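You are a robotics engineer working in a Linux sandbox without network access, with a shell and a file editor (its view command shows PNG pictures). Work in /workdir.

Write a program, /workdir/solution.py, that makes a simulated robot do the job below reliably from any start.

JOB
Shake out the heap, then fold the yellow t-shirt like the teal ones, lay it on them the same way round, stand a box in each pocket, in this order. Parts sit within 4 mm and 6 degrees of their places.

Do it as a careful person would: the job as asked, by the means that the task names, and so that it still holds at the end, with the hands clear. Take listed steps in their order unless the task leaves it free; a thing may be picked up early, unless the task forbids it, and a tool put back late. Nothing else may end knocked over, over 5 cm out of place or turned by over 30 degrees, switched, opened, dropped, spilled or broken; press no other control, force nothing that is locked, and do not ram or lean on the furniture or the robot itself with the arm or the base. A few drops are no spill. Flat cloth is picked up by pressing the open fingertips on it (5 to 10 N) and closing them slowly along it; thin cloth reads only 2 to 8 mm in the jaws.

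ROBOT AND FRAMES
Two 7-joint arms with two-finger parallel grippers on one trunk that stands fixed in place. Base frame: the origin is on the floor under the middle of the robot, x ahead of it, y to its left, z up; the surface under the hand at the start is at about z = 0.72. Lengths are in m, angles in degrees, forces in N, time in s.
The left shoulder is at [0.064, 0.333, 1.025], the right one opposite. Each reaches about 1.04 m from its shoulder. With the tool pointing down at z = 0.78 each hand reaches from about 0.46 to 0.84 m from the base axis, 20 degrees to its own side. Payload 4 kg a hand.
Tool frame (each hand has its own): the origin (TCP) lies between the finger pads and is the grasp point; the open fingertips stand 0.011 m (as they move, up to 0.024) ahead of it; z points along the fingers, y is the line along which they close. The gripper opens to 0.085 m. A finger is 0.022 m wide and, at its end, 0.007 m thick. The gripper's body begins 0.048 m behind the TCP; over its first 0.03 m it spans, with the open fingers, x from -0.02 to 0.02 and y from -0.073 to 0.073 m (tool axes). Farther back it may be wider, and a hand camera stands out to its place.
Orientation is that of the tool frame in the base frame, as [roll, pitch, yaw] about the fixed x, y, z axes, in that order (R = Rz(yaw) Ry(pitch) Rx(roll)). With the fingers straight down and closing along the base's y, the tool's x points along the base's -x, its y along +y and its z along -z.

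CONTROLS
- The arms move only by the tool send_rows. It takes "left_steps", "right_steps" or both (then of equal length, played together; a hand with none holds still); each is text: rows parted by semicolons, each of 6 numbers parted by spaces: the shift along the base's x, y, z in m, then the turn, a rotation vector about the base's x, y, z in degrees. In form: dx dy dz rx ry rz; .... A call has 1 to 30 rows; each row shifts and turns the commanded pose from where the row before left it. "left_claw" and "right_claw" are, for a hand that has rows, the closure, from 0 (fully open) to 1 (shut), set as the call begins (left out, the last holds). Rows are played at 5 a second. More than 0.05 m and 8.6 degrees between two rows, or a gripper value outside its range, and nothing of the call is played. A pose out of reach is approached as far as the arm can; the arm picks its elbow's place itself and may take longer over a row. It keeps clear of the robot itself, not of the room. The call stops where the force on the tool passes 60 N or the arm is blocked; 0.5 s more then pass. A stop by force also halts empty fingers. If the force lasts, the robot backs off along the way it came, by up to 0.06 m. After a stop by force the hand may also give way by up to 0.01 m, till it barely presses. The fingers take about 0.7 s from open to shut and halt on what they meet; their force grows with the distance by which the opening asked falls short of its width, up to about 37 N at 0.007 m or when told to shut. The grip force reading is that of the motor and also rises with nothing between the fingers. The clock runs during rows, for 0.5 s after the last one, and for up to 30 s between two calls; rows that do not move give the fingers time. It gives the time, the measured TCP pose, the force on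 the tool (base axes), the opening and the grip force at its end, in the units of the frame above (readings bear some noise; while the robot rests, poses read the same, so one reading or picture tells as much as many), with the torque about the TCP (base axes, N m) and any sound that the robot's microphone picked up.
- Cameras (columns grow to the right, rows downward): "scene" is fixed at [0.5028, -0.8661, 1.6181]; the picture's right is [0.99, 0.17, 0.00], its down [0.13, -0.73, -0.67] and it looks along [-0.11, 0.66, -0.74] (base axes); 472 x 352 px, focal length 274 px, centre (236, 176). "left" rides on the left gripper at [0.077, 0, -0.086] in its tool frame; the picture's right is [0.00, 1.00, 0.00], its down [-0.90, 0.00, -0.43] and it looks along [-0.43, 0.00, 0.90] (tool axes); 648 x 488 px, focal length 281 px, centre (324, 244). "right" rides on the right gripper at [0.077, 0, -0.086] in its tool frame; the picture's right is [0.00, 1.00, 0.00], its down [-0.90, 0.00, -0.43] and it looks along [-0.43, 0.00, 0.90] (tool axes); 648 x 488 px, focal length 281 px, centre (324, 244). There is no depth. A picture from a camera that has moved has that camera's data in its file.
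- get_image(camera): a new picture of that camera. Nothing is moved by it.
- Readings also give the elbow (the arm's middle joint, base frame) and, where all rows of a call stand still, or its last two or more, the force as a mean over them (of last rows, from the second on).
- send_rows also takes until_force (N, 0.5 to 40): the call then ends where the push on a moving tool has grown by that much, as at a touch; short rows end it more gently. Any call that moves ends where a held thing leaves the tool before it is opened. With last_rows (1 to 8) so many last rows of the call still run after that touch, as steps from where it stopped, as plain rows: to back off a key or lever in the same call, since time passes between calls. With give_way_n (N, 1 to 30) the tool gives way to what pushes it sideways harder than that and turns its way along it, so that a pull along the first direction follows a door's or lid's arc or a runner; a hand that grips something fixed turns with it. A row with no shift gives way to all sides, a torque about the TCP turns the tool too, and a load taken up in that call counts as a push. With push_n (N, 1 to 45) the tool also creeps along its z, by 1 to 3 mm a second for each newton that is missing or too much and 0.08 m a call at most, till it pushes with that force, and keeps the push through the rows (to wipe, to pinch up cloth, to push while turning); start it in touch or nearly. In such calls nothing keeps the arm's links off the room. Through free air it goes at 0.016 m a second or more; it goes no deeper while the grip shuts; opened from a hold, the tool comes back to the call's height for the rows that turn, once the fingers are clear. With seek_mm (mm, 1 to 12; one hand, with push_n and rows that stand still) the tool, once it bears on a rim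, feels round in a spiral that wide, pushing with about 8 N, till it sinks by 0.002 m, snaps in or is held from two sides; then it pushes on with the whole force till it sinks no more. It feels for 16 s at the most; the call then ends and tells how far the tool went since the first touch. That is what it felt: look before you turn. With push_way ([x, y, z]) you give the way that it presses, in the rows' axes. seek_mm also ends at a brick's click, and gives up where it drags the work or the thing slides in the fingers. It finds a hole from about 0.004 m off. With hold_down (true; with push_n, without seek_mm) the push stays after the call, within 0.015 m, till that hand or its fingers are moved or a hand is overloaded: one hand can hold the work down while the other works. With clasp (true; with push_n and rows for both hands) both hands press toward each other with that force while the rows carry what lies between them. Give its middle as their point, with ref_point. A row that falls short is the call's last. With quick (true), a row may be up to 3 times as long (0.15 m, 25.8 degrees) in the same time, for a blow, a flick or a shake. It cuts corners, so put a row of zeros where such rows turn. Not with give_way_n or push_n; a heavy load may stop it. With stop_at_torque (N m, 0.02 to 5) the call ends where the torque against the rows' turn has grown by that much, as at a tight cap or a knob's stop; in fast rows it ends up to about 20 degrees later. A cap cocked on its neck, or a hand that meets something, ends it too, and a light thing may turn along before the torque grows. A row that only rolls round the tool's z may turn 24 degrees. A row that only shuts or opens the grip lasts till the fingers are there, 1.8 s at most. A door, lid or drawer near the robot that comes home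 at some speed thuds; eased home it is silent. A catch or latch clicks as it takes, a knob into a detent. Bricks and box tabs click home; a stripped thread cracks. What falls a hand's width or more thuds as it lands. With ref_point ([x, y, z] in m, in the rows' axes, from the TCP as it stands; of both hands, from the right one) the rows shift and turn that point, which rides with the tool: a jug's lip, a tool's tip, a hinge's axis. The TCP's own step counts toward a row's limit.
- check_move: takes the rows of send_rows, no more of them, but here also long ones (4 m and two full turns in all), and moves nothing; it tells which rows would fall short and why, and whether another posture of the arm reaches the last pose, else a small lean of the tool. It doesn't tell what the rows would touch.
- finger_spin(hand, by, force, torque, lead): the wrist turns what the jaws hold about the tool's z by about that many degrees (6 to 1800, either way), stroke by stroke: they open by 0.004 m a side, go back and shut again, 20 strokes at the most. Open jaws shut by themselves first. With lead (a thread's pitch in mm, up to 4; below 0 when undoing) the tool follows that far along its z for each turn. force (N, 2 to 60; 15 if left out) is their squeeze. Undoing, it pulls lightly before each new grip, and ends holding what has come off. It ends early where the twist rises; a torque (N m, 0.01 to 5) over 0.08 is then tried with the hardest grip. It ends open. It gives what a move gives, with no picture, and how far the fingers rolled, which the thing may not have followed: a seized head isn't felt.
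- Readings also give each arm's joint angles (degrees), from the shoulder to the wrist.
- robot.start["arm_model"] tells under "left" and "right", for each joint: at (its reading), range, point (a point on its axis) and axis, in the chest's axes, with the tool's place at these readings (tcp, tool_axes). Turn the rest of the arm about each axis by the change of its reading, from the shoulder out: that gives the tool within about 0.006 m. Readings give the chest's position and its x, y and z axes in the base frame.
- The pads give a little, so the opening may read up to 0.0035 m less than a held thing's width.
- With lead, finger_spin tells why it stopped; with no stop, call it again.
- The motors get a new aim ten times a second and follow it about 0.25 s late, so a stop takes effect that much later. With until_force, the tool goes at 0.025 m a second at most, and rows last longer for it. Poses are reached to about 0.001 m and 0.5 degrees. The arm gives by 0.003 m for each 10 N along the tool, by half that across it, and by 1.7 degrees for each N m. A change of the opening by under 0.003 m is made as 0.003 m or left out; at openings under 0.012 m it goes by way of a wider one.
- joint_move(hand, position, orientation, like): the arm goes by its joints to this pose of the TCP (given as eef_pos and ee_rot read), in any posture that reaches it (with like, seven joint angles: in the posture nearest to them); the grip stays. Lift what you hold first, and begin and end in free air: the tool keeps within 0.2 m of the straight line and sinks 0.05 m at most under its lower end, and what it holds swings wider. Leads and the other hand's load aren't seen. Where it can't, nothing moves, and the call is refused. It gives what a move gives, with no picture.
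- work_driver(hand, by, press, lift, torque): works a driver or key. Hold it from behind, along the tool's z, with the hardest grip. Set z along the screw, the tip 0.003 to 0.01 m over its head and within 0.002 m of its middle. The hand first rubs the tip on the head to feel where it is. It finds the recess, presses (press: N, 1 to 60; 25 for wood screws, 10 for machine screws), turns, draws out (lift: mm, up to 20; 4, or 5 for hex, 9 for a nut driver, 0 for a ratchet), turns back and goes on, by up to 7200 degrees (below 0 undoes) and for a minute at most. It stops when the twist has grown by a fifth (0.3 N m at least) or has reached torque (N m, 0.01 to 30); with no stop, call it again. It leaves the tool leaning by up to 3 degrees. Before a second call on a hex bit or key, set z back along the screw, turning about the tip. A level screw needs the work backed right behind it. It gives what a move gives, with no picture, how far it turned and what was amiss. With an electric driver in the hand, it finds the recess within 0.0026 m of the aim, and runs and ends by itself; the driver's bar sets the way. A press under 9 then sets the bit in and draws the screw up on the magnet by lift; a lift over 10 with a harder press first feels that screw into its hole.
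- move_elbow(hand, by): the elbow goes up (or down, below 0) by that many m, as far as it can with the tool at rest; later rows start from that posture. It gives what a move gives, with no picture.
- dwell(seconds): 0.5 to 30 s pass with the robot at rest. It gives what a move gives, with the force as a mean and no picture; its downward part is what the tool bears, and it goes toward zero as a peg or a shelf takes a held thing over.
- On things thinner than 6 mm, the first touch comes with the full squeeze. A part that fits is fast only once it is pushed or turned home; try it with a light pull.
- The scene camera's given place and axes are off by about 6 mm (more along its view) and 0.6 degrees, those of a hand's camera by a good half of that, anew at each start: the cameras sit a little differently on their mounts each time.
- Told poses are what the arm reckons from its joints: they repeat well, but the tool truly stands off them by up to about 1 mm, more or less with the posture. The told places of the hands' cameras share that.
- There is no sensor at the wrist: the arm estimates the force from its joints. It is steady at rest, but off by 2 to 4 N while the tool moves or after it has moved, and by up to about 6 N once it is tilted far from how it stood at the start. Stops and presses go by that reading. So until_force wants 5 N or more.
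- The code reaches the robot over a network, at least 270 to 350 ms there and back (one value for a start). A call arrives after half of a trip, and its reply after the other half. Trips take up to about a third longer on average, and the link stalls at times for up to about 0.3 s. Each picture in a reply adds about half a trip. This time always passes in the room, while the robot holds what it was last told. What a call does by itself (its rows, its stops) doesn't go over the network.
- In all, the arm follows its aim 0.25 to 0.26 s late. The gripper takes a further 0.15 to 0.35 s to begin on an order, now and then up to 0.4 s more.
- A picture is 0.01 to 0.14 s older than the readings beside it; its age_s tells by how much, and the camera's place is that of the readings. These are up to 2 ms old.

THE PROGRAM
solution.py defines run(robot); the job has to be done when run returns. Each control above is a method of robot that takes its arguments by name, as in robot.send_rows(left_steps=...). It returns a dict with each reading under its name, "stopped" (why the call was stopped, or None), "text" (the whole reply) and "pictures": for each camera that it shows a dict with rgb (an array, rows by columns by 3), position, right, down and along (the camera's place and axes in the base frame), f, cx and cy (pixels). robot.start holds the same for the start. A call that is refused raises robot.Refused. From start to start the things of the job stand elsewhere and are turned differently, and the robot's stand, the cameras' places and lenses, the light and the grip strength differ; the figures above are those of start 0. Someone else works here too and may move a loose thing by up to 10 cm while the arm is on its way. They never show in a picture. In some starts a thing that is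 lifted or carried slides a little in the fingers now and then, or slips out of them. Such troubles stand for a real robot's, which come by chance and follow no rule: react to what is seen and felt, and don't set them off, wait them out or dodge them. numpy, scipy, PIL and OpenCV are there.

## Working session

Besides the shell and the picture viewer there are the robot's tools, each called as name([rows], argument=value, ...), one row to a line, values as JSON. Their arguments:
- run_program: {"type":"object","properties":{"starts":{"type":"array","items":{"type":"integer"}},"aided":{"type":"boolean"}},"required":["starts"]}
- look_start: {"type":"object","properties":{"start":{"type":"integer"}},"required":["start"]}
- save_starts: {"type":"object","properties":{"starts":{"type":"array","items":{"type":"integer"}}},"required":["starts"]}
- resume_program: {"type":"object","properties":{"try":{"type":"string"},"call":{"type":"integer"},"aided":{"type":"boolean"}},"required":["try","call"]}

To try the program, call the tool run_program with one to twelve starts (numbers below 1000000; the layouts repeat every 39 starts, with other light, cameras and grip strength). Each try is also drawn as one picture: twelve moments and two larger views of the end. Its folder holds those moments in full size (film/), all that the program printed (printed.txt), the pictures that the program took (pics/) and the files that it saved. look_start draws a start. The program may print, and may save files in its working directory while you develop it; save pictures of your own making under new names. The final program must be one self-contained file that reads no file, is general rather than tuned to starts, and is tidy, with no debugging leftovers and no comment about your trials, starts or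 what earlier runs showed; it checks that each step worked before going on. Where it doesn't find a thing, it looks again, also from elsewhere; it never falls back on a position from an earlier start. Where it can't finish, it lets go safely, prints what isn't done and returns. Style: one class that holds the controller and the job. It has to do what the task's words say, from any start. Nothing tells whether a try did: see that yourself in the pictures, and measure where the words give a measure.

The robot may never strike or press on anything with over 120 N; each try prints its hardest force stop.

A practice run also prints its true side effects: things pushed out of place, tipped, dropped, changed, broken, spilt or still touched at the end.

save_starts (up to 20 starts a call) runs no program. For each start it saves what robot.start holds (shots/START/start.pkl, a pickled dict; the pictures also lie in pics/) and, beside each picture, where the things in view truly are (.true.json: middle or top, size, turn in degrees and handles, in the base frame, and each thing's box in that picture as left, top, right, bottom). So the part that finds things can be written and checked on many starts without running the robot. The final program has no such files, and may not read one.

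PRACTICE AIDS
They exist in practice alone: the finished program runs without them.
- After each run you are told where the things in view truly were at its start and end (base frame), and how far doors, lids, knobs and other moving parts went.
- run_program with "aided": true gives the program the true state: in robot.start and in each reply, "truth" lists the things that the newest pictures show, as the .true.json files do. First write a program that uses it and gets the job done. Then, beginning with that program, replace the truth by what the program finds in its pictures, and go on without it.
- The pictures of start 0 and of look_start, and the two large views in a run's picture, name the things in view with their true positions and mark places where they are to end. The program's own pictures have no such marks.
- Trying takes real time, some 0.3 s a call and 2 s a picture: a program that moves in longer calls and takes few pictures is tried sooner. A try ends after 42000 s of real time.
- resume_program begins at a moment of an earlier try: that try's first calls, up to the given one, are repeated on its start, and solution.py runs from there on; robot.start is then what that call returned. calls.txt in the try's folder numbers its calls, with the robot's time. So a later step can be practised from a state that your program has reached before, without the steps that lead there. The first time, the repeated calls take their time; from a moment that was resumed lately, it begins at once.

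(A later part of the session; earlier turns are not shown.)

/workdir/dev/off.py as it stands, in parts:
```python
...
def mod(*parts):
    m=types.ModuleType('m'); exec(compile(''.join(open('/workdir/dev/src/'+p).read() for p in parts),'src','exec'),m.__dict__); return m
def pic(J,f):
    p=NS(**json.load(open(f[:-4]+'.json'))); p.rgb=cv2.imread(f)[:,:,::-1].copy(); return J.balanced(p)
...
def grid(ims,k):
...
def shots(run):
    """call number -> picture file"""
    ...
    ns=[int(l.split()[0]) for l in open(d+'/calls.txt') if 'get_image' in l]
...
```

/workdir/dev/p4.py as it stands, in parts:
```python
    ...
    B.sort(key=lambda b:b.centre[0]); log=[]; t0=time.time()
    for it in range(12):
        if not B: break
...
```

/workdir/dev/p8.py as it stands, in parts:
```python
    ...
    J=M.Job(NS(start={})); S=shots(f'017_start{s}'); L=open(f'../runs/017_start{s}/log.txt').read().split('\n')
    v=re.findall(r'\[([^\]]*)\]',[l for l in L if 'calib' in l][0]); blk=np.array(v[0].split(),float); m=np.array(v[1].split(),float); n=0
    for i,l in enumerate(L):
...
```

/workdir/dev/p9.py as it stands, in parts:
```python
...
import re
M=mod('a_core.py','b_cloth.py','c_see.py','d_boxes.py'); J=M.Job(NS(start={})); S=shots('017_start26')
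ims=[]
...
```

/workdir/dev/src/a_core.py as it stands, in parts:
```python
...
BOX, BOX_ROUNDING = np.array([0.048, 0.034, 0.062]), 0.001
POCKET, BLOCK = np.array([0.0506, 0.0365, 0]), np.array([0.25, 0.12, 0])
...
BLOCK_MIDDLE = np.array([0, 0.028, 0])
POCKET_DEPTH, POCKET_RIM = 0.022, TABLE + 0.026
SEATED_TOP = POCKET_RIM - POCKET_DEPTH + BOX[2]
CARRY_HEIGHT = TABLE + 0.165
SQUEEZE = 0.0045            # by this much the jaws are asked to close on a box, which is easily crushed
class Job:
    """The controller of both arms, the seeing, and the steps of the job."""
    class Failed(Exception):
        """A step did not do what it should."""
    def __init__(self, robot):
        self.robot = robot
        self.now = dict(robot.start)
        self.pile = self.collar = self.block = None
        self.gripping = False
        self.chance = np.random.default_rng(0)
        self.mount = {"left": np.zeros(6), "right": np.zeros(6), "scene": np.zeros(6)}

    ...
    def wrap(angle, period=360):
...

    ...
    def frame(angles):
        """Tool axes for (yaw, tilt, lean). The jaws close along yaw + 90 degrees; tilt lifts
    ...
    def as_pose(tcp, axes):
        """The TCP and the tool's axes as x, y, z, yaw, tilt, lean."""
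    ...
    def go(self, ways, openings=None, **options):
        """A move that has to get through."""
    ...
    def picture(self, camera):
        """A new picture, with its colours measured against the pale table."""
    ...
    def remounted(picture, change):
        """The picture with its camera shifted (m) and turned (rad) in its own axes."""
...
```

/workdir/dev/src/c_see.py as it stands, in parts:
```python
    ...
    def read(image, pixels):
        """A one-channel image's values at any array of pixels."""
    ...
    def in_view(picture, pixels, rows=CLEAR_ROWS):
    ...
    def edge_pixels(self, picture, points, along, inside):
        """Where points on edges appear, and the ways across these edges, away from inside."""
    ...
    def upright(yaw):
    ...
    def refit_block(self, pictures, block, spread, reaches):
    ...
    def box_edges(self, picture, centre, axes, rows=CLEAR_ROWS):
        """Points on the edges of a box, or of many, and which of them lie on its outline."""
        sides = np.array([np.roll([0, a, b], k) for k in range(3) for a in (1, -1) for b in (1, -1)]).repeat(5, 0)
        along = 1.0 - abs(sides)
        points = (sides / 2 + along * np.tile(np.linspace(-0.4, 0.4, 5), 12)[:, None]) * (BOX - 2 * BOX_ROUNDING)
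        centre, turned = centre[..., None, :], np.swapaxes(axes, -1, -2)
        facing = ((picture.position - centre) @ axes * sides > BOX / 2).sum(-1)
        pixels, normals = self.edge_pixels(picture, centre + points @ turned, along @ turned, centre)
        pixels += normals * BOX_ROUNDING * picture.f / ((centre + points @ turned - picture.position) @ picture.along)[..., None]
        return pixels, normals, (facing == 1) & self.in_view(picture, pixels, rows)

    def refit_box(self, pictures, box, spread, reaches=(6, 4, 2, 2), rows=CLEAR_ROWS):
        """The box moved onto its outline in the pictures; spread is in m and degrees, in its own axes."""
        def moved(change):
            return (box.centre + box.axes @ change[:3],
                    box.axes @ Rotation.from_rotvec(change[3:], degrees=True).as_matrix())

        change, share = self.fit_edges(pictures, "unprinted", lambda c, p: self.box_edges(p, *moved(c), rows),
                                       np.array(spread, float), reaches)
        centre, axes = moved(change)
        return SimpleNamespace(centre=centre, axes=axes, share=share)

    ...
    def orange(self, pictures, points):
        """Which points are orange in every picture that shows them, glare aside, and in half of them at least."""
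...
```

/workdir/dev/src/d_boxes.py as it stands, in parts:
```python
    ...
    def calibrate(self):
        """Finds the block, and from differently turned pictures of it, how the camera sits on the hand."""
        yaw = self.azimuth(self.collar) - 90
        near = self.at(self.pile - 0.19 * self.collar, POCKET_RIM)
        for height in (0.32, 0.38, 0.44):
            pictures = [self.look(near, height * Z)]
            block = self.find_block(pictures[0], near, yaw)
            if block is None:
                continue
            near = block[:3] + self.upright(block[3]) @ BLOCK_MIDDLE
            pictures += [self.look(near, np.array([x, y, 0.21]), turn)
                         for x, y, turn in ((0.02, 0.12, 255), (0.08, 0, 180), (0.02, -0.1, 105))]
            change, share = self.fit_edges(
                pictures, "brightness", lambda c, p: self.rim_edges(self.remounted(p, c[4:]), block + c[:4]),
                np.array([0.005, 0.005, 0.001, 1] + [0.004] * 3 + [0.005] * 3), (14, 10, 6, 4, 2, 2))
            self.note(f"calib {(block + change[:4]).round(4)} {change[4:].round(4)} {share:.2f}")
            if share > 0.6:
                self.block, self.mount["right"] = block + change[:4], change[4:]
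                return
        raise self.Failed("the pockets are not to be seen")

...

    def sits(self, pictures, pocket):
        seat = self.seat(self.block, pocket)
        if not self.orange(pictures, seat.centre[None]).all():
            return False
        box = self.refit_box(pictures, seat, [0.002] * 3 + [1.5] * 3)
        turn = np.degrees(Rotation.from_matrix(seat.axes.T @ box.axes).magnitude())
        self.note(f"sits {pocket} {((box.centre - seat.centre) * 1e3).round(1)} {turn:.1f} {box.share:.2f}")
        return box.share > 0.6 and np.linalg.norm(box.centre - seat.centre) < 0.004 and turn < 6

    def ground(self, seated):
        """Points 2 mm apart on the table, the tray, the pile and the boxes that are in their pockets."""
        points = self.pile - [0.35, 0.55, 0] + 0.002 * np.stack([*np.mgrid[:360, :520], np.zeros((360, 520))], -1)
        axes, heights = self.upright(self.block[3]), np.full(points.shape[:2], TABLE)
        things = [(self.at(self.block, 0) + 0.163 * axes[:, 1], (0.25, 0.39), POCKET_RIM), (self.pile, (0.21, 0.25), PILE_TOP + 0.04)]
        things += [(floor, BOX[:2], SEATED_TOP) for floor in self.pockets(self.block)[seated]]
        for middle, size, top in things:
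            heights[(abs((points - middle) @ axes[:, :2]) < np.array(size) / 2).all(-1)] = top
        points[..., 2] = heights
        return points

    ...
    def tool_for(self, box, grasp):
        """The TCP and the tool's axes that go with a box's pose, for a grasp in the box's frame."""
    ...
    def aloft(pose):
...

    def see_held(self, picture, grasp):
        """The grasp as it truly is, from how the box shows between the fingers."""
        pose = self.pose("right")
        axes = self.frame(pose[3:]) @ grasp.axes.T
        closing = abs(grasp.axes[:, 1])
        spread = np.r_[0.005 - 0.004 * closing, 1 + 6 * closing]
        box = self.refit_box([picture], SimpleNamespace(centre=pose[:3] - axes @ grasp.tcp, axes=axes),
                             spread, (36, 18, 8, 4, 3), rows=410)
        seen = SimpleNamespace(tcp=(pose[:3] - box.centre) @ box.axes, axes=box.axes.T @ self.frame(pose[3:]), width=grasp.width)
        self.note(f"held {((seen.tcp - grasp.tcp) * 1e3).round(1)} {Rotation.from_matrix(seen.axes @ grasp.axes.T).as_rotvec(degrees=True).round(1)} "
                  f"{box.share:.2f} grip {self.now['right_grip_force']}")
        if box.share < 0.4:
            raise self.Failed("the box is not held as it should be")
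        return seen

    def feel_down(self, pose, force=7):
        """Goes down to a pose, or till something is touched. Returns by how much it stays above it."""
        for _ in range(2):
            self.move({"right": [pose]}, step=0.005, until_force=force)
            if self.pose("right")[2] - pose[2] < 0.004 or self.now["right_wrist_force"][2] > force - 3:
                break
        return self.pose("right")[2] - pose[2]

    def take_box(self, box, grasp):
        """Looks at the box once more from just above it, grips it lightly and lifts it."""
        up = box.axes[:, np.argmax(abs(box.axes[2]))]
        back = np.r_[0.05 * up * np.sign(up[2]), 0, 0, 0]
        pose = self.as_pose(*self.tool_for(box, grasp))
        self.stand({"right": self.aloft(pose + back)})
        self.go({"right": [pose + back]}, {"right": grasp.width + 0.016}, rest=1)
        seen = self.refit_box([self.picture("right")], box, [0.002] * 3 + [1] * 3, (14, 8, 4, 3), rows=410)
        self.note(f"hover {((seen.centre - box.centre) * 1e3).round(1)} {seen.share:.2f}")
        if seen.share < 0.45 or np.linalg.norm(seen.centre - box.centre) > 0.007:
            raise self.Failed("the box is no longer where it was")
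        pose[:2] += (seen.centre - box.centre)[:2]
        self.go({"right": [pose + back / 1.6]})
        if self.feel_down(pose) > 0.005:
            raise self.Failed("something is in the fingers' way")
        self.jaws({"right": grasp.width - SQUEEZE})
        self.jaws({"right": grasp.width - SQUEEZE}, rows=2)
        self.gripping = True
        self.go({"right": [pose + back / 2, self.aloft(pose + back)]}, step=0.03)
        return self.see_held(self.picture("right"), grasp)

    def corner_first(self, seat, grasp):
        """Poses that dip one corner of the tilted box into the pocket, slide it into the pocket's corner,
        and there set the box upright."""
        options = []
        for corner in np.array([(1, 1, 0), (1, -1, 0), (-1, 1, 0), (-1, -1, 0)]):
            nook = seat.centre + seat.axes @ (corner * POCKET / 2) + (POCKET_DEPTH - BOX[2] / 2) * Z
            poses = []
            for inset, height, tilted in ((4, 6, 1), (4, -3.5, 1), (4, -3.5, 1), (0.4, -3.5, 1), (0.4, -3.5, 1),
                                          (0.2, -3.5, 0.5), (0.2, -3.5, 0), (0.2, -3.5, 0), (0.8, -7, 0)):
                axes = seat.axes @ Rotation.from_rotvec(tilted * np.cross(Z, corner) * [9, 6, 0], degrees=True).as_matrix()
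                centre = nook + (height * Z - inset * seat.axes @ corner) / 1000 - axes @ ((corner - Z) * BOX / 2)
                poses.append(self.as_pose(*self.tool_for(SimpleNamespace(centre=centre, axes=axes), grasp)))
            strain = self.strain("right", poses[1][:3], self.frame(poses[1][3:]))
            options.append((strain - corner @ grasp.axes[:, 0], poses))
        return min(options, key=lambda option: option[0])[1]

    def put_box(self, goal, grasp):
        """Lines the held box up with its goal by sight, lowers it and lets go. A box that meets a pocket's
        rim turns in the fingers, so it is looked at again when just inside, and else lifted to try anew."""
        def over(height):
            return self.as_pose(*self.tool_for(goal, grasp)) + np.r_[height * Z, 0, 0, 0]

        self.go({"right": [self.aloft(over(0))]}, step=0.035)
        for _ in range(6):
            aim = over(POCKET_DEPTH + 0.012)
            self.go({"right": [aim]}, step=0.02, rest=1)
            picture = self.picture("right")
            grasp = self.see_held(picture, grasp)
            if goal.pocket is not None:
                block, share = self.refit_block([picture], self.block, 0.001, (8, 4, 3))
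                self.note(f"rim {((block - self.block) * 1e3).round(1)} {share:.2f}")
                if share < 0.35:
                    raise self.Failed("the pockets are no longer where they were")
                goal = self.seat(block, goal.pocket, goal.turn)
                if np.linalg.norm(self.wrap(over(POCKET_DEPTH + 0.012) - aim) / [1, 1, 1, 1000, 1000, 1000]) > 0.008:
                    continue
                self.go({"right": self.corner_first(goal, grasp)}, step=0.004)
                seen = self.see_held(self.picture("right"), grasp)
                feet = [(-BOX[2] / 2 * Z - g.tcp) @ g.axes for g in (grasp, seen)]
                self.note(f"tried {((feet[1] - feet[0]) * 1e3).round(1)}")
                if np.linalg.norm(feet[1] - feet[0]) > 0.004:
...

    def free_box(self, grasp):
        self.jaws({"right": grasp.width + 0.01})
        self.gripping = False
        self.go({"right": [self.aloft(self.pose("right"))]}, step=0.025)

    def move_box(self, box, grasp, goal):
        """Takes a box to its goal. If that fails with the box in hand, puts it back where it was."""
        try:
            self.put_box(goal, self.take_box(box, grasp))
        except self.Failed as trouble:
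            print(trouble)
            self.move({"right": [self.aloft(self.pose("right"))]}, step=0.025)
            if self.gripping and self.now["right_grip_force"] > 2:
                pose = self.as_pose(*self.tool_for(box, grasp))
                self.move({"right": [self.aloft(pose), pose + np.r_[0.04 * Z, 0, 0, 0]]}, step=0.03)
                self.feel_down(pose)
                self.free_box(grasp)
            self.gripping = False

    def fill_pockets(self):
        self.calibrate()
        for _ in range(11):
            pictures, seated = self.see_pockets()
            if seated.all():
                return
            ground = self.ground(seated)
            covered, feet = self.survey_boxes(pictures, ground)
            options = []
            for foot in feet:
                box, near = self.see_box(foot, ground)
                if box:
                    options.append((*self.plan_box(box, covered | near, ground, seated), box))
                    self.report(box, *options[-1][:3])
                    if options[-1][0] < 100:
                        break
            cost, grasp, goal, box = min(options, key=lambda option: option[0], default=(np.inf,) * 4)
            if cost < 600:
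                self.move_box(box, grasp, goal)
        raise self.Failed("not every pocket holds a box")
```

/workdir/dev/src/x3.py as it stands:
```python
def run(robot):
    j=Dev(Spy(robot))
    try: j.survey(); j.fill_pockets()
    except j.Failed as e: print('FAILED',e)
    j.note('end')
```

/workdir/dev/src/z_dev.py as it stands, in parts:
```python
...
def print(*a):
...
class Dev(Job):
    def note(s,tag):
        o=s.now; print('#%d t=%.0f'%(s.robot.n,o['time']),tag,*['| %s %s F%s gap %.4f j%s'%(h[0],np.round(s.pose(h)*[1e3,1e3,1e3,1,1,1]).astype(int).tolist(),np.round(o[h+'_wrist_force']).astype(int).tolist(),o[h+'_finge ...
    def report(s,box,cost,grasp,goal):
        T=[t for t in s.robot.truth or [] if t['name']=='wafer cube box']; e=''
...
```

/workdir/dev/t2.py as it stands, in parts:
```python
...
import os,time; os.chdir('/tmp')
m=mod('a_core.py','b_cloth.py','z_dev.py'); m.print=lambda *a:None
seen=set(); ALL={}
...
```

```bash
cd /workdir/runs; f(){ grep -v -E " (rim|held|pockets) " 018_start$1/log.txt | grep -v reset | sed -E 's/ gap.*//; s/ t=[0-9]+//; s/ +/ /g' | cut -c1-150; }; echo 2; grep -A32 "^#197" 018_start2/log.txt | sed -E 's/ gap (\S+).*/ \1/; s/ t=[0-9]+//; s/ +/ /g' | cut -c1-130 | head -17; echo 11; f 11 | grep -v -E "tried|sits . \[[^]]*\] [0-3]\.. 0.[789]"| tail -22;  echo 26; grep -a -B5 -A1 "a move was" 018_start26/log.txt | sed -E 's/ gap (\S+).*/ \1/; s/ +/ /g'| cut -c1-140; echo 31; grep -a -B4 -A1 "a move was" 018_start31/log.txt | sed -E 's/ gap (\S+).*/ \1/; s/ +/ /g'| cut -c1-140
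```

```text
2
#197 hover [0.7 1.7 0.6] 0.83 | r [606, -289, 832, 86, 0, -1] F[0, 1, 0] 0.0505
#203 held [-2.4 0.5 4. ] [ 0.5 -3.8 0.3] 0.77 grip 10.1 | r [607, -288, 885, 86, 0, 0] F[0, 1, -2] 0.0324
#206 held [ 2.6 -1. 2.2] [-0.2 2.3 -0.5] 0.67 grip 10.5 | r [297, 3, 817, -90, 1, 4] F[1, 1, -2] 0.0324
#206 rim [ 0.1 -0.4 -0. 60.5] 0.53 | r [297, 3, 817, -90, 1, 4] F[1, 1, -2] 0.0324
#208 held [ 3.7 0.7 -3.2] [ 1.3 11.8 2. ] 0.67 grip 10.3 | r [299, -1, 804, -90, 0, 1] F[0, 0, 3] 0.0324
#208 tried [-8.7 -2. -3.5] | r [299, -1, 804, -90, 0, 1] F[0, 0, 3] 0.0324
#211 held [-4.7 -0.3 2.8] [ -1.1 -13.3 -0.9] 0.70 grip 10.0 | r [298, -4, 818, -89, 2, -10] F[-1, 1, -3] 0.0324
#211 rim [-0.3 0. -0.3 35. ] 0.40 | r [298, -4, 818, -89, 2, -10] F[-1, 1, -3] 0.0324
#213 held [ 0.5 -0.2 0.3] [-0.1 0.8 -0.9] 0.70 grip 10.1 | r [297, 1, 819, -89, 1, 3] F[1, 1, 0] 0.0324
#213 rim [-0. -0.3 -0.2 76.6] 0.47 | r [297, 1, 819, -89, 1, 3] F[1, 1, 0] 0.0324
#215 held [ 1.1 -0.2 -3.1] [-0. 4.7 -0.8] 0.53 grip 10.3 | r [299, 0, 803, -90, 0, 2] F[3, -2, 6] 0.0324
#215 tried [-3.9 0.2 -3.1] | r [299, 0, 803, -90, 0, 2] F[3, -2, 6] 0.0324
#218 held [-2. 0.3 3.1] [ 0. -6.6 0.7] 0.70 grip 9.9 | r [297, -2, 816, -91, 0, -3] F[0, 1, -1] 0.0324
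#218 rim [-0. -0.2 -0. 75.4] 0.60 | r [297, -2, 816, -91, 0, -3] F[0, 1, -1] 0.0324
#220 held [-0.1 -0.2 -2.2] [-0.1 -1.8 0.4] 0.67 grip 10.6 | r [298, 2, 803, -90, 0, 4] F[2, 0, 3] 0.0324
#220 tried [ 1.6 0.2 -2.3] | r [298, 2, 803, -90, 0, 4] F[2, 0, 3] 0.0324
#221 above 0.0003 | r [298, -2, 785, -90, 0, 4] F[2, -4, 6] 0.0321
11
#319 sits 3 [-1.3 -0.8 2.2] 4.5 0.82
box [ 0.505 -0.19 0.757] tilt 2 share 0.81 err [ 0.4 -0.1 1.6] yaw 0 truetilt 0 cost 5 1 0.048 [504, -189, 783, 180, 2, -2] [504, -189, 780, 179, 0, 0
#336 hover [-2.1 0.6 0.8] 0.77 | r [503, -188, 832, -180, 2, -2] F[0, -1, 0]
#348 above 0.0013 | r [504, -189, 787, 179, 1, -2] F[-3, -1, 8]
#354 sits 1 [ 2.6 -0.7 -4.4] 5.8 0.27
#354 sits 3 [-1.8 1. 2.7] 4.3 0.67
box [ 0.494 -0.19 0.764] tilt 38 share 0.86 err [-1.1 0.3 0.8] yaw 0 truetilt 38 cost 11 1 0.048 [478, -190, 784, 0, 0, 39] [504, -189, 780, 179, 0, 0
 #371 !! ['right hand out of reach, approached as far as the arm can'] [-19, -4, -13, 86, -3, 76, 6] [46, 31, 14, 145, -32, -31, 176]
#372 hover [-0.8 -0.4 0. ] 0.50 | r [448, -190, 832, 0, -1, 39] F[0, 0, -2]
something is in the fingers' way
#381 sits 1 [ 1.1 -0.8 -7.4] 1.2 0.40
#381 sits 3 [-1.6 -0.3 3.4] 5.1 0.78
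box [ 0.494 -0.19 0.763] tilt 42 share 0.86 err [-0.4 0.1 -0.4] yaw 0 truetilt 41 cost 11 1 0.048 [479, -190, 784, 180, 0, -24] [508, -189, 779, 179, 
#398 hover [-0.4 0.2 1. ] 0.97 | r [446, -189, 821, -180, 0, -24] F[0, -2, 0]
something is in the fingers' way
#406 sits 1 [-7.8 0.5 -2.3] 33.3 0.42
#406 sits 3 [-3. -2.5 2.1] 6.3 0.68
box [ 0.446 -0.231 0.757] tilt 3 share 0.82 err [ 0.3 -0.8 1.8] yaw -1 truetilt 0 cost 22 4 0.034 [446, -231, 783, -90, 2, -3] [447, -147, 780, 90, 0,
#423 hover [-0.1 -0.1 1.5] 0.70 | r [444, -228, 832, -90, 2, -3] F[0, -1, 0]
the box would not go down into its place
FAILED not every pocket holds a box
#457 end | r [446, -231, 886, -90, 2, -3] F[0, 0, 1]
26
#433 t=771 sits 4 [-0.8 -0.4 0.8] 0.9 0.87
box [ 0.504 -0.514 0.755] tilt 86 share 0.77 err [ 0.9 -0.7 -1.6] yaw -38 truetilt 78 cost 227 None 0.034 [508, -535, 764, -77, 4, -39] [398
#450 t=805 hover [-0.6 -0.6 -0.2] 0.90 | r [505, -538, 813, -77, 4, -39] F[0, -1, -3] 0.0500
#456 t=815 held [-2.6 0.1 0.4] [ 0.2 6. -0.5] 0.85 grip 7.3 | r [505, -538, 884, -77, 4, -39] F[0, -2, -3] 0.0332
 #458 !! [] stopped in row 5 (right hand): the held thing left the tool; the commanded pose is now the [-18, -4, -12, 86, -3, 76, 6] [-82, 5
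a move was stopped: stopped in row 5 (right hand): the held thing left the tool; the commanded pose is now the measured one
#463 t=831 pockets [-0.0003 0.0001 0.0004 0.0951] 0.82
--
#463 t=831 sits 4 [-0.4 -0.5 0.8] 0.9 0.87
box [ 0.44 -0.733 0.736] tilt 92 share 0.83 err [-0.1 1.8 -0.8] yaw 0 truetilt 90 cost 133 None 0.048 [458, -739, 746, 163, 0, 27] [422, -69
#480 t=857 hover [ 0.1 -1.3 -0.3] 0.90 | r [460, -740, 796, 162, 0, 27] F[0, -3, -2] 0.0644
#486 t=866 held [-0.3 -0.3 1.5] [ 1.1 0. -0.3] 0.93 grip 6.5 | r [461, -740, 884, 163, 0, 27] F[0, -3, -2] 0.0468
 #487 !! [] stopped in row 21 (right hand): the held thing left the tool; the commanded pose is now th [-18, -4, -12, 86, -3, 76, 6] [23, 66
a move was stopped: stopped in row 21 (right hand): the held thing left the tool; the commanded pose is now the measured one
FAILED not every pocket holds a box
31
#265 t=473 rim [ -0.3 -0.3 -0.1 -28.2] 0.72 | r [248, -299, 832, -179, 3, 5] F[0, 0, 0] 0.0456
#267 t=476 held [-0.9 0.3 -0. ] [ 0.3 -1.1 -0.9] 0.63 grip 9.3 | r [259, -300, 830, -180, 0, 25] F[2, 0, -2] 0.0456
#267 t=476 rim [ -0.3 -0.2 -0.3 -99.9] 0.80 | r [259, -300, 830, -180, 0, 25] F[2, 0, -2] 0.0456
 #268 !! [] stopped in row 16 (right hand): the held thing left the tool; the commanded pose is now th [-14, -4, -9, 87, -3, 75, 5] [4, 31, 
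a move was stopped: stopped in row 16 (right hand): the held thing left the tool; the commanded pose is now the measured one
#273 t=487 pockets [ 0. -0.0002 -0.0004 -0.0071] 0.78
```

```bash
cd /workdir/dev; cat > p10.py <<'E'
from off import *
M=mod('a_core.py','b_cloth.py','c_see.py','d_boxes.py'); J=M.Job(NS(start={})); ims=[]
S=shots('018_start2')
for k in (203,206,208,213,215,220):
    p=pic(J,S[k]); im=cv2.resize(np.clip(p.rgb[130:420,204:444,::-1]*1.4,0,255).astype('u1'),None,fx=1.3,fy=1.3); cv2.putText(im,f'{k}',(5,20),0,.6,(255,255,0),2); ims.append(im)
grid(ims,3)
E
python3 p10.py; grep calib ../runs/018_start*/log.txt | cut -c13-150; grep -a '!!' ../runs/018_start*/log.txt | cut -c13-110 | awk '{$2="";print}' | sort | uniq -c
```

```text
start11/log.txt:#12 t=31 calib [  0.4467  -0.2296   0.7452 -90.332 ] [ 0.0022 -0.0011  0.0015  0.0018 -0.0046  0.002 ] 0.91
start12/log.txt:#12 t=32 calib [  0.3459  -0.2296   0.7448 -89.9861] [ 0.0035 -0.0004  0.0024  0.0015 -0.0009 -0.0066] 0.91
start2/log.txt:#12 t=32 calib [ 2.97100e-01 -8.01000e-02  7.44700e-01 -9.02674e+01] [-0.0012  0.0028 -0.0078 -0.003  -0.0018  0.0008] 0.91
start24/log.txt:#12 t=30 calib [  0.3974  -0.3815   0.7455 -89.6444] [ 0.0001  0.0009 -0.0018 -0.0017  0.0088  0.0027] 0.91
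start26/log.txt:#12 t=32 calib [  0.3463  -0.3795   0.7445 -89.5378] [-0.0036  0.0005 -0.0005 -0.0042  0.0009  0.0001] 0.93
start27/log.txt:#12 t=30 calib [  0.3475  -0.2818   0.7441 -89.9108] [ 0.0034 -0.0012 -0.0024 -0.0001  0.007  -0.0041] 0.92
start31/log.txt:#12 t=30 calib [  0.2468  -0.3801   0.7443 -90.2131] [ 0.0015  0.0019 -0.0005 -0.0004  0.0014 -0.0001] 0.91
start5/log.txt:#12 t=30 calib [  0.3971  -0.2806   0.7445 -90.3698] [ 0.0031  0.0026  0.0023 -0.0059 -0.0041  0.0077] 0.94
start6/log.txt:#12 t=30 calib [  0.2473  -0.3808   0.7435 -89.8286] [-0.0007 -0.0006 -0.      0.0043  0.0074 -0.0065] 0.90
start7/log.txt:#12 t=31 calib [  0.2976  -0.3802   0.745  -90.0838] [-0.0025  0.0014  0.0109  0.0048  0.0052 -0.0007] 0.90
      1 start11/log.txt:  !! ['right hand out of reach, approached as far as the arm can'] [-19, -4,
      1 start26/log.txt:  !! [] stopped in row 10 (right hand): the held thing left the tool; the com
      1 start26/log.txt:  !! [] stopped in row 21 (right hand): the held thing left the tool; the com
      1 start26/log.txt:  !! [] stopped in row 5 (right hand): the held thing left the tool; the comm
      1 start31/log.txt:  !! ['right hand out of reach, approached as far as the arm can'] [-14, -4,
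      2 start31/log.txt:  !! ['right hand out of reach, approached as far as the arm can'] [-15, -4,
      1 start31/log.txt:  !! [] stopped in row 16 (right hand): the held thing left the tool; the com
```

View /workdir/dev/a.png

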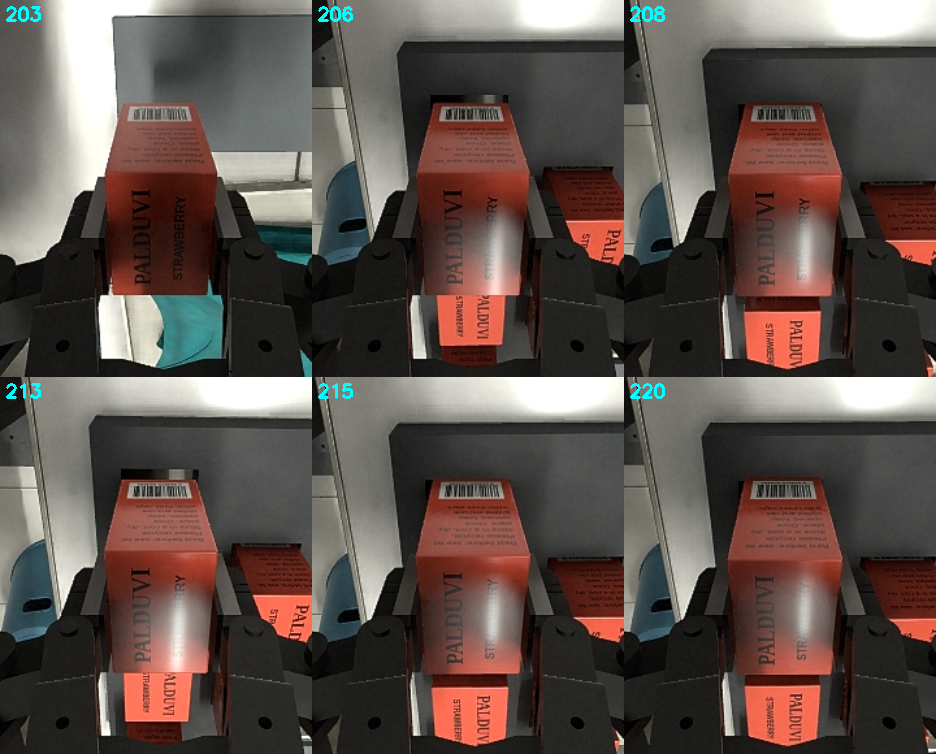

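```bash
cd /workdir/dev; cat > ed.py <<'E'
def sub(p,a,b):
    s=open(p).read(); assert s.count(a)==1,(p,a,s.count(a)); open(p,'w').write(s.replace(a,b))
def between(p,a,b,new):
    s=open(p).read(); i=s.index(a); j=s.index(b,i) if b else len(s); open(p,'w').write(s[:i]+new+s[j:])
A,B,C,D,ZD=('/workdir/dev/src/'+n for n in ('a_core.py','b_cloth.py','c_see.py','d_boxes.py','z_dev.py'))
E
python3 - <<'E'
from ed import *
between(C,'''        pixels, normals = self.edge_pixels(picture, centre + points @ turned''',"    def refit_box",'''        points = centre + points @ turned
        pixels, normals = self.edge_pixels(picture, points, along @ turned, centre)
        pixels += normals * BOX_ROUNDING * picture.f / ((points - picture.position) @ picture.along)[..., None]
        sunk = (points - self.block[:3]) @ self.upright(self.block[3]) - BLOCK_MIDDLE
        sunk = (abs(sunk) < BLOCK / 2)[..., :2].all(-1) & (sunk[..., 2] < 0.003)
        return pixels, normals, (facing == 1) & ~sunk & self.in_view(picture, pixels, rows)

''')
E
cat > p11.py <<'E'
from off import *
import re
M=mod('a_core.py','b_cloth.py','c_see.py','d_boxes.py')
for s in (2,11,6,24,26,27,31,12,5):
    J=M.Job(NS(start={})); out=[]; J.note=lambda t:out.append(t); S=shots(f'018_start{s}'); L=open(f'../runs/018_start{s}/log.txt').read().split('\n')
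    v=re.findall(r'\[([^\]]*)\]',[l for l in L if 'calib' in l][0]); J.block=np.array(v[0].split(),float); m=np.array(v[1].split(),float); ks=sorted(S); rows=[]
    for l in L:
        if ' pockets [' in l:
            k=int(l.split()[0][1:]); ps=[J.remounted(pic(J,S[q]),m) for q in ks[ks.index(k)-1:ks.index(k)+1]]
            J.block,_=J.refit_block(ps,J.block,.002,(5,3,2)); r=''
            for q in range(5):
                out.clear(); ok=J.sits(ps,q)
                if out: g=re.match(r'sits . \[(.*)\] (\S+) (\S+)',out[0]); r+=' %s%.1f/%.0f/%s'%('' if ok else '*',np.linalg.norm(np.array(g[1].split(),float)),float(g[2]),g[3][2:])
                else: r+=' -'
            rows.append(f'{k}:{r}')
    print(s,' | '.join(rows[-(7 if s in(2,11) else 3):]))
E
python3 p11.py
```

```text
2 144: 1.3/2/00 1.7/2/95 0.7/1/00 - - | 180: 2.3/3/00 1.0/1/00 0.6/1/00 1.3/1/97 - | 227: 2.0/2/00 1.1/0/00 0.3/1/00 1.2/1/00 *0.7/4/35 | 252: 1.9/3/00 1.3/1/00 0.5/1/00 1.5/2/97 *2.2/2/32 | 278: 2.2/3/00 1.3/1/00 0.7/0/00 1.3/1/00 *18.8/2/50 | 316: 1.3/1/00 1.3/1/97 1.0/1/00 0.9/1/00 *13.7/3/51 | 359: 1.1/1/00 1.0/1/00 0.5/0/97 1.0/1/00 *18.0/14/78
11 157: 1.9/1/00 3.4/1/00 1.2/1/00 2.2/0/00 - | 211: 2.8/2/00 2.5/0/95 0.7/1/00 1.7/0/00 - | 265: *4.1/4/00 *4.4/4/94 0.9/1/00 1.8/0/97 - | 319: 2.2/2/97 *5.3/6/97 1.0/1/00 1.6/1/00 - | 354: 2.1/1/97 *5.1/8/35 0.6/0/00 2.8/1/94 - | 381: 2.7/1/97 *7.9/0/50 1.0/1/00 *3.6/7/94 - | 406: 1.9/1/89 *8.3/33/68 0.9/0/00 2.3/0/94 -
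6 403: 2.3/2/00 1.8/1/00 0.9/0/00 1.5/1/00 - | 465: 3.0/2/95 2.2/1/00 1.6/0/00 2.0/1/00 - | 522: 1.8/0/95 2.5/1/00 1.6/2/00 1.8/2/00 -
24 416: 1.8/2/00 1.4/1/00 0.9/1/97 1.0/2/00 - | 449: 2.0/1/00 1.7/0/00 1.2/1/00 1.3/1/00 - | 484: 1.8/2/00 2.5/4/00 1.2/0/00 0.9/2/00 0.8/1/00
26 392: 2.9/1/00 1.9/2/94 - 1.5/1/97 - | 433: 3.5/1/00 2.7/2/90 - 1.5/0/97 0.8/0/00 | 463: 2.1/1/00 2.1/1/97 - 1.9/2/00 0.8/0/00
27 413: 2.1/1/97 2.2/0/00 - - - | 467: 2.7/1/97 2.2/1/00 - - - | 502: 2.7/2/00 3.3/2/95 1.2/1/00 - -
31 168: 1.3/1/97 1.6/2/97 1.6/1/00 1.6/2/00 - | 222: 1.6/1/00 1.9/3/00 1.1/0/00 1.2/1/00 - | 273: 2.5/3/00 1.0/2/00 1.6/1/00 1.3/1/94 2.0/1/00
12 280: 2.0/2/92 2.8/1/00 0.7/1/00 1.7/0/00 - | 315: *4.8/7/93 2.3/1/95 0.7/0/97 1.4/0/97 0.8/1/00 | 350: 1.8/1/97 4.0/3/98 0.9/0/00 1.8/1/00 0.8/1/00
5 190: 2.5/3/00 1.6/0/00 0.8/1/00 1.2/1/00 - | 229: 2.0/2/00 2.4/1/00 0.9/1/00 1.9/2/00 - | 264: 2.2/1/00 2.0/1/88 1.5/1/00 2.1/1/00 1.5/1/00
```

```bash
cd /workdir/dev; python3 - <<'E'
from ed import *
between(D,"    def sits(self","    def ground(",'''    def sits(self, pictures, pocket):
        """Whether a box stands upright on the pocket's floor."""
        seat = self.seat(self.block, pocket)
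        if not self.orange(pictures, seat.centre + np.outer([0, 0.01, 0.02], Z)).any():
            return False
        box = self.refit_box(pictures, seat, [0.002] * 3 + [0.5] * 3)
        off, turn = self.mismatch(box, seat)
        self.note(f"sits {pocket} [{off * 1e3:.1f}] {turn:.1f} {box.share:.2f}")
        return box.share > 0.75 and off < 0.0045 and turn < 8

    @staticmethod
    def mismatch(box, other):
        """How far the tops of two boxes are apart, and by how much one is turned against the other."""
        apart = box.centre - other.centre + (box.axes - other.axes)[:, 2] * BOX[2] / 2
        return np.linalg.norm(apart), np.degrees(Rotation.from_matrix(other.axes.T @ box.axes).magnitude())

''')
between(D,"    def see_held(","    def feel_down",'''    def see_held(self, picture, grasp):
        """Corrects the grasp by how the box shows between the fingers, and returns the box."""
        pose = self.pose("right")
        axes = self.frame(pose[3:]) @ grasp.axes.T
        closing = abs(grasp.axes[:, 1])
        spread = np.r_[0.005 - 0.004 * closing, 1 + 6 * closing]
        prior = SimpleNamespace(centre=pose[:3] - axes @ grasp.tcp, axes=axes)
        box = self.refit_box([picture], prior, spread, (36, 18, 8, 4, 3), rows=410)
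        self.held(prior, box, grasp)
        if box.share < 0.4:
            raise self.Failed("the box is not held as it should be")
        grasp.tcp, grasp.axes = (pose[:3] - box.centre) @ box.axes, box.axes.T @ self.frame(pose[3:])
        return box

''')
sub(D,'''        return self.see_held(self.picture("right"), grasp)

    def corner''','''        self.see_held(self.picture("right"), grasp)

    def corner''')
between(D,"    def corner_first(","    def free_box",'''    def corner_first(self, seat, grasp):
        """Poses that dip one corner of the tilted box into the pocket, slide it into the pocket's corner,
        and there set the box upright. The tray is light, so the corner is chosen to nudge it back, if at all."""
        options = []
        for corner in np.array([(1, 1, 0), (1, -1, 0), (-1, 1, 0), (-1, -1, 0)]):
            nook = seat.centre + seat.axes @ (corner * POCKET / 2) + (POCKET_DEPTH - BOX[2] / 2) * Z
            poses = []
            for inset, height, tilted in ((5, 6, 1), (5, -5, 1), (5, -5.5, 1), (1.4, -6, 1), (1.4, -6, 1),
                                          (0.9, -6, 0.6), (0.5, -6, 0.3), (0.5, -6, 0), (1, -10, 0)):
                axes = seat.axes @ Rotation.from_rotvec(tilted * np.cross(Z, corner) * [11, 8, 0], degrees=True).as_matrix()
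                centre = nook + (height * Z - inset * seat.axes @ corner) / 1000 - axes @ ((corner - Z) * BOX / 2)
                poses.append(self.as_pose(*self.tool_for(SimpleNamespace(centre=centre, axes=axes), grasp)))
            strain = self.strain("right", poses[1][:3], self.frame(poses[1][3:]))
            drift = (self.block - self.first_block)[:3] @ seat.axes @ corner
            options.append((strain + 1000 * drift - 0.5 * corner @ grasp.axes[:, 0], poses))
        return min(options, key=lambda option: option[0])[1]

    def put_box(self, goal, grasp):
        """Lines the held box up with its goal by sight, lowers it, sees that it is there, and lets go."""
        def over(height):
            return self.as_pose(*self.tool_for(goal, grasp)) + np.r_[height * Z, 0, 0, 0]

        self.go({"right": [self.aloft(over(0))]}, step=0.035)
        for _ in range(5):
            aim = over(POCKET_DEPTH + 0.014)
            self.go({"right": [self.at_least(self.pose("right"), aim[2]), aim]}, step=0.02, rest=1)
            picture = self.picture("right")
            self.see_held(picture, grasp)
            if goal.pocket is None:
                if self.feel_down(over(-0.002)) < 0.009:
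                    return self.free_box(grasp)
                continue
            block, share = self.refit_block([picture], self.block, 0.001, (8, 4, 3))
            self.note(f"rim {((block - self.block) * 1e3).round(1)} {share:.2f}")
            if share < 0.3:
                raise self.Failed("the pockets are no longer where they were")
            goal = self.seat(block, goal.pocket, goal.turn)
            if np.linalg.norm(self.wrap(over(POCKET_DEPTH + 0.014) - aim) / [1, 1, 1, 1000, 1000, 1000]) > 0.008:
                continue
            self.go({"right": self.corner_first(goal, grasp)}, step=0.004)
            above = self.feel_down(over(0), force=12)
            box = self.refit_box([self.picture("right")], goal, [0.004] * 3 + [1] * 3, (18, 8, 4, 3), rows=410)
            off, turn = self.mismatch(box, goal)
            self.held(goal, box, grasp)
            self.note(f"above {above:.4f} off {off:.4f} turn {turn:.0f} {box.share:.2f}")
            if above < 0.008 and off < 0.009 and turn < 12 and box.share > 0.3:
                return self.free_box(grasp)
        raise self.Failed("the box would not go down into its place")

    @staticmethod
    def at_least(pose, z):
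        return np.r_[pose[:2], max(pose[2], z), pose[3:]]

''')
sub(D,"            self.put_box(goal, self.take_box(box, grasp))\n","            self.take_box(box, grasp)\n            self.put_box(goal, grasp)\n")
sub(D,'''                self.block, self.mount["right"] = block + change[:4], change[4:]
''','''                self.block = self.first_block = block + change[:4]
                self.mount["right"] = change[4:]
''')
sub(A,"self.pile = self.collar = self.block = None","self.pile = self.collar = self.block = self.first_block = None")
sub(A,"TABLE + 0.165","TABLE + 0.16")
sub(D,'''                if box:
''','''                if box and not self.is_seated(box):
''')
sub(D,"    def fill_pockets(",'''    def is_seated(self, box):
        return any(off < 0.0045 and turn < 8 for off, turn in (self.mismatch(box, self.seat(self.block, k, turn))
                                                               for k in range(len(POCKETS)) for turn in (0, 180)))

    def fill_pockets(''')
sub(D,"range(11)","range(12)")
sub(ZD,"    def report(",'''    def held(s,prior,box,grasp):
        import pickle
        T=[t for t in s.robot.truth or [] if t['name']=='wafer cube box']; q=min(T,key=lambda q:np.linalg.norm(q['centre']-box.centre)) if T else None
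        s.dump=getattr(s,'dump',[])+[dict(n=s.robot.n,prior=prior,box=box,grasp=SimpleNamespace(**vars(grasp)),pose=s.pose('right'),true=q,mount=s.mount['right'],block=s.block)]; pickle.dump(s.dump,open('held.pkl','wb'))
        R=s.frame(s.pose('right')[3:])
        s.note(f"held {((box.centre-prior.centre)@R*1e3).round(1)} {Rotation.from_matrix(R.T@box.axes@prior.axes.T@R).as_rotvec(degrees=True).round(0)} {box.share:.2f} "+(f"err {((box.centre-q['centre'])@R*1e3).round(1)} tilt {np.degrees(np.arccos(box.axes[2,2])):.0f}/{q['tilt']}" if q else ''))
    def report(''')
E
python3 p11.py | cut -c1-400 | head -3; ./mk.sh a_core.py b_cloth.py c_see.py d_boxes.py z_dev.py x3.py
```

```text
2 144: 0.7/0/00 0.9/0/00 0.5/0/00 - - | 180: 1.5/2/00 1.0/0/00 0.5/0/00 1.1/0/97 - | 227: 1.4/1/00 1.1/0/00 0.4/0/00 1.1/0/97 *1.3/0/27 | 252: 1.2/0/00 1.2/0/00 0.6/0/00 1.6/1/97 *2.4/1/41 | 278: 1.9/2/00 1.3/1/00 0.7/0/00 1.4/0/00 *14.4/0/46 | 316: 1.1/0/00 1.0/0/97 0.8/0/00 0.7/0/00 *6.7/0/44 | 359: 1.0/0/00 1.1/1/00 0.7/0/00 0.9/0/00 *5.8/0/32
11 157: 1.8/0/97 3.0/0/97 1.2/0/00 2.2/0/00 - | 211: 2.3/1/00 2.5/0/00 0.6/1/00 1.7/0/00 - | 265: 2.9/1/98 3.8/4/97 0.9/0/00 1.8/0/97 - | 319: 2.0/0/97 2.7/1/97 1.0/1/00 1.6/0/00 - | 354: 1.9/1/00 *5.0/6/35 0.6/0/00 3.2/0/94 - | 381: 2.3/0/97 *1.7/0/44 1.2/1/00 *5.2/4/97 - | 406: 1.9/0/89 *6.0/7/32 0.9/0/00 2.3/0/94 -
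6 403: 1.8/1/00 1.7/0/00 0.8/0/00 1.5/0/00 - | 465: 2.5/0/92 2.3/0/00 1.5/0/00 2.0/0/00 - | 522: 1.9/0/00 2.5/0/00 1.0/0/97 1.6/1/00 -
```

```bash
cd /workdir/dev; sed -i 's/off < 0.0045 and turn < 8/off < 0.007 and turn < 8/' src/d_boxes.py; cat v.py seq.py; ls ../runs/015_start14 ../runs/015_start14/pics | head -50; cut -c1-230 ../runs/015_start14/log.txt | sed -E 's/ j\[[^]]*\]//g'
```

```text
from off import *
# v.py run : all pictures of a (resumed) run; hand pictures as top views, scene pictures cropped
d=glob.glob(f'../runs/{sys.argv[1]}_start*')[0]; s=int(d.split('start')[1]); t=tray(s); J=mod('a_core.py').Job(NS(start={})); ims=[]
res=float(sys.argv[2]) if len(sys.argv)>2 else 0.0016
for f in sorted(glob.glob(d+'/pics/*.png'))[int(sys.argv[3]) if len(sys.argv)>3 else 0:]:
    if f.split('/')[-1].startswith('000'): continue
    p=pic(J,f); n=int(round(0.6/res))
    if 'scene' in f or p.position[2]<1.0:
        c=J.project(p,np.array([t[0]+0.05,t[1]+0.3,0.8])) if 'scene' in f else np.array([324,244]); r=90 if 'scene' in f else 240
        im=cv2.resize(cv2.getRectSubPix(p.rgb[:,:,::-1].copy(),(2*r,2*r),(float(c[0]),float(c[1]))),(n,n),interpolation=cv2.INTER_CUBIC)
    elif 'right' in f: im=cv2.resize(canvas(J,p,[t[0]+0.057,t[1],0.775],0.17,res/2)[0],(n,n))
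    else: im=cv2.resize(canvas(J,p,[t[0]+0.03,t[1]+0.45,0.722],0.3,res)[0],(n,n))
    cv2.putText(im,f.split('/')[-1][:-4],(2,12),0,0.45,(0,0,200),1); ims.append(im)
grid(ims,min(len(ims),5))
from off import *
# seq.py run starts [first] [count] [res] [cam]
n=sys.argv[1]; S=sys.argv[2].split(','); k0=int(sys.argv[3]) if len(sys.argv)>3 else 1; k=int(sys.argv[4]) if len(sys.argv)>4 else 9
res=float(sys.argv[5]) if len(sys.argv)>5 else 0.003; cam=sys.argv[6] if len(sys.argv)>6 else 'left'
J=mod('a_core.py').Job(NS(start={})); ims=[]
for s in S:
    t=tray(int(s)); r=[]
    fs=sorted(glob.glob(f'../runs/{n}_start{s}/pics/*{cam}.png'))
    for f in (fs[k0:k0+k] if k0>=0 else fs[k0:][:k]):
        p=pic(J,f); sh=J.patch(p,J.is_yellow,np.array([t[0]+0.05,t[1]+0.5,0.722]),0.7)
        c=sh.centre if sh and (sh.area<0.055) else [t[0]+0.05,t[1]+0.44,0.722]
        im,px=canvas(J,p,c,0.31,res); cv2.putText(im,s+' #'+f.split('/')[-1][:3],(2,12),0,0.45,(0,0,200),1); r.append(im)
    ims+=r+[r[0]*0]*(k-len(r))
grid(ims,k)
../runs/015_start14:
calls.txt
film
film.png
log.txt
pics
printed.txt
solution.py

../runs/015_start14/pics:
045_left.json
045_left.png
056_left.json
056_left.png
068_left.json
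068_left.png
080_left.json
080_left.png
089_left.json
089_left.png
092_right.json
092_right.png
099_scene.json
099_scene.png
102_scene.json
102_scene.png
104_scene.json
104_scene.png
108_right.json
108_right.png
110_right.json
110_right.png
  #6 pic left open 0.73 top 0.746 neck [0.646, 0.106, 0.722] own [[0.32, -0.031, 0.722], [0.342, 0.277, 0.733], [0.568, 0.339, 0.735], [0.565, -0.138, 0.729]]
#7 t=97 press | l [609, 224, 745, -90, 0, 0] F[1, 0, 3] gap 0.0352 | r [600, 2, 748, 90, 0, 0] F[0, -1, 7] gap 0.0352
#9 t=100 pinched | l [608, 224, 756, -90, 0, 0] F[1, -1, -1] gap 0.0032 | r [599, 1, 754, 90, 0, 0] F[-1, -1, 0] gap 0.0029
#10 t=103 drawn | l [732, 237, 758, -90, -6, 6] F[0, 0, 0] gap 0.0032 | r [729, 5, 759, 90, -3, 12] F[1, 0, 1] gap 0.0029
  #14 pic left open 0.96 top 0.737 neck [0.785, 0.115, 0.722] own [[0.367, -0.044, 0.722], [0.367, 0.264, 0.733], [0.689, 0.345, 0.721], [0.696, -0.123, 0.722]]
#14 t=111 v -0.001 0.426 u+ [156, 158, 158, 156, 156, 156, 201, 237, 230, 176] u- [157, 159, 159, 157, 157, 155, 198, 232, 229, 156]
#15 t=117 press | l [674, 344, 744, -180, 0, 0] F[0, 1, 1] gap 0.0355 | r [392, 261, 746, 180, 0, 0] F[1, -2, 4] gap 0.0352
#17 t=120 pinched | l [674, 344, 756, -180, 0, 0] F[0, 0, -2] gap 0.0024 | r [392, 260, 756, 180, 0, 0] F[1, -2, -1] gap 0.0029
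reset right [-58.   8. -65.  99.  10.  62.  -9.]
  #23 pic left open 0.76 top 0.748 neck [0.781, 0.126, 0.722] own [[0.372, -0.046, 0.722], [0.363, 0.146, 0.735], [0.677, 0.081, 0.741], [0.697, -0.119, 0.725]]
#23 t=134 v -0.007 0.422 u+ [87, 92, 94, 96, 98, 100, 100, 100, 98, 98] u- [155, 157, 157, 154, 153, 149, 193, 225, 234, 163]
#24 t=139 press | l [392, -25, 745, -180, 0, 0] F[1, 0, 2] gap 0.0352 | r [680, -100, 746, -180, 0, 0] F[-1, -2, 3] gap 0.0347
#26 t=146 pinched | l [392, -25, 756, -180, 0, 0] F[1, 0, -1] gap 0.0035 | r [679, -101, 756, 180, 0, 0] F[0, -2, 2] gap 0.0029
reset left [ -69.    6. -119.   89.   22.   79.  -51.]
  #32 pic left open 0.52 top 0.756 neck [0.78, 0.117, 0.722] own [[0.369, 0.073, 0.741], [0.364, 0.147, 0.734], [0.675, 0.072, 0.735], [0.692, 0.137, 0.747]]
#32 t=165 v -0.005 0.423 u+ [86, 88, 88, 88, 89, 88, 90, 90, 88, 88] u- [81, 83, 83, 85, 85, 85, 87, 87, 89, 89]
#33 t=170 press | l [374, 194, 747, -90, 0, 12] F[1, 0, 1] gap 0.0400 | r [375, 45, 748, 90, 0, 12] F[0, -3, 4] gap 0.0403
#35 t=173 pinched | l [373, 194, 758, -90, 0, 12] F[2, 0, -1] gap 0.0048 | r [374, 45, 759, 90, 0, 12] F[-1, -1, 1] gap 0.0045
#36 t=178 half | l [740, 194, 774, -90, -3, 12] F[1, 0, 0] gap 0.0048 | r [738, 40, 774, 90, -3, 24] F[0, 0, 0] gap 0.0045
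  #40 pic left open 0.27 top 0.758 neck [0.766, 0.113, 0.722] own [[0.789, 0.077, 0.722], [0.79, 0.149, 0.722], [0.662, 0.069, 0.734], [0.682, 0.137, 0.742]]
#40 t=186 v 0.213 0.429 u+ [92, 90, 88, 88, 88] u- [87, 89, 91, 93, 92]
  #42 pic right open 0.27 top 0.758 neck [0.766, 0.113, 0.722] own [[0.789, 0.077, 0.722], [0.79, 0.149, 0.722], [0.662, 0.069, 0.734], [0.682, 0.137, 0.742]]
#42 t=188 pile namespace(middle=array([ 0.56771636, -0.32836747,  0.766     ]), up=array([0.9999754 , 0.00701361, 0.        ]), length=0.21166376769542694, width=0.17388586699962616)
#44 t=196 press | r [602, 119, 746, 90, 0, 0] F[-1, -2, 6] gap 0.0600
#46 t=200 pinched | r [600, 118, 755, 90, 0, 0] F[1, -1, 2] gap 0.0080
  #48 pic scene open 0.11 top 1.038 neck [0.699, 0.126, 0.853] own [[0.753, 0.103, 0.848], [0.745, 0.16, 0.853], [0.727, 0.076, 0.955], [0.731, 0.148, 0.949]]
  #51 pic scene open 0.1 top 1.037 neck [0.732, -0.311, 0.853] own [[0.677, -0.289, 0.842], [0.681, -0.339, 0.837], [0.686, -0.276, 0.956], [0.684, -0.343, 0.934]]
#52 t=217 laid | r [475, -329, 802, -89, 27, 0] F[0, -1, 3] gap 0.0080
  #53 pic scene open 0.2 top 0.824 neck [0.628, -0.321, 0.77] own [[0.623, -0.292, 0.78], [0.626, -0.343, 0.771], [0.529, -0.274, 0.779], [0.552, -0.348, 0.778]]
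  #57 pic right open 0.24 top 0.815 neck [0.629, -0.321, 0.769] own [[0.625, -0.29, 0.778], [0.628, -0.343, 0.771], [0.529, -0.273, 0.78], [0.553, -0.348, 0.778]]
  #59 pic right open 0.24 top 0.815 neck [0.629, -0.321, 0.769] own [[0.625, -0.29, 0.778], [0.628, -0.343, 0.771], [0.529, -0.273, 0.78], [0.553, -0.348, 0.778]]
#59 t=227 done
```

```bash
cd /workdir/dev; python3 v.py 015 0.0019
```

```text
(no output)
```

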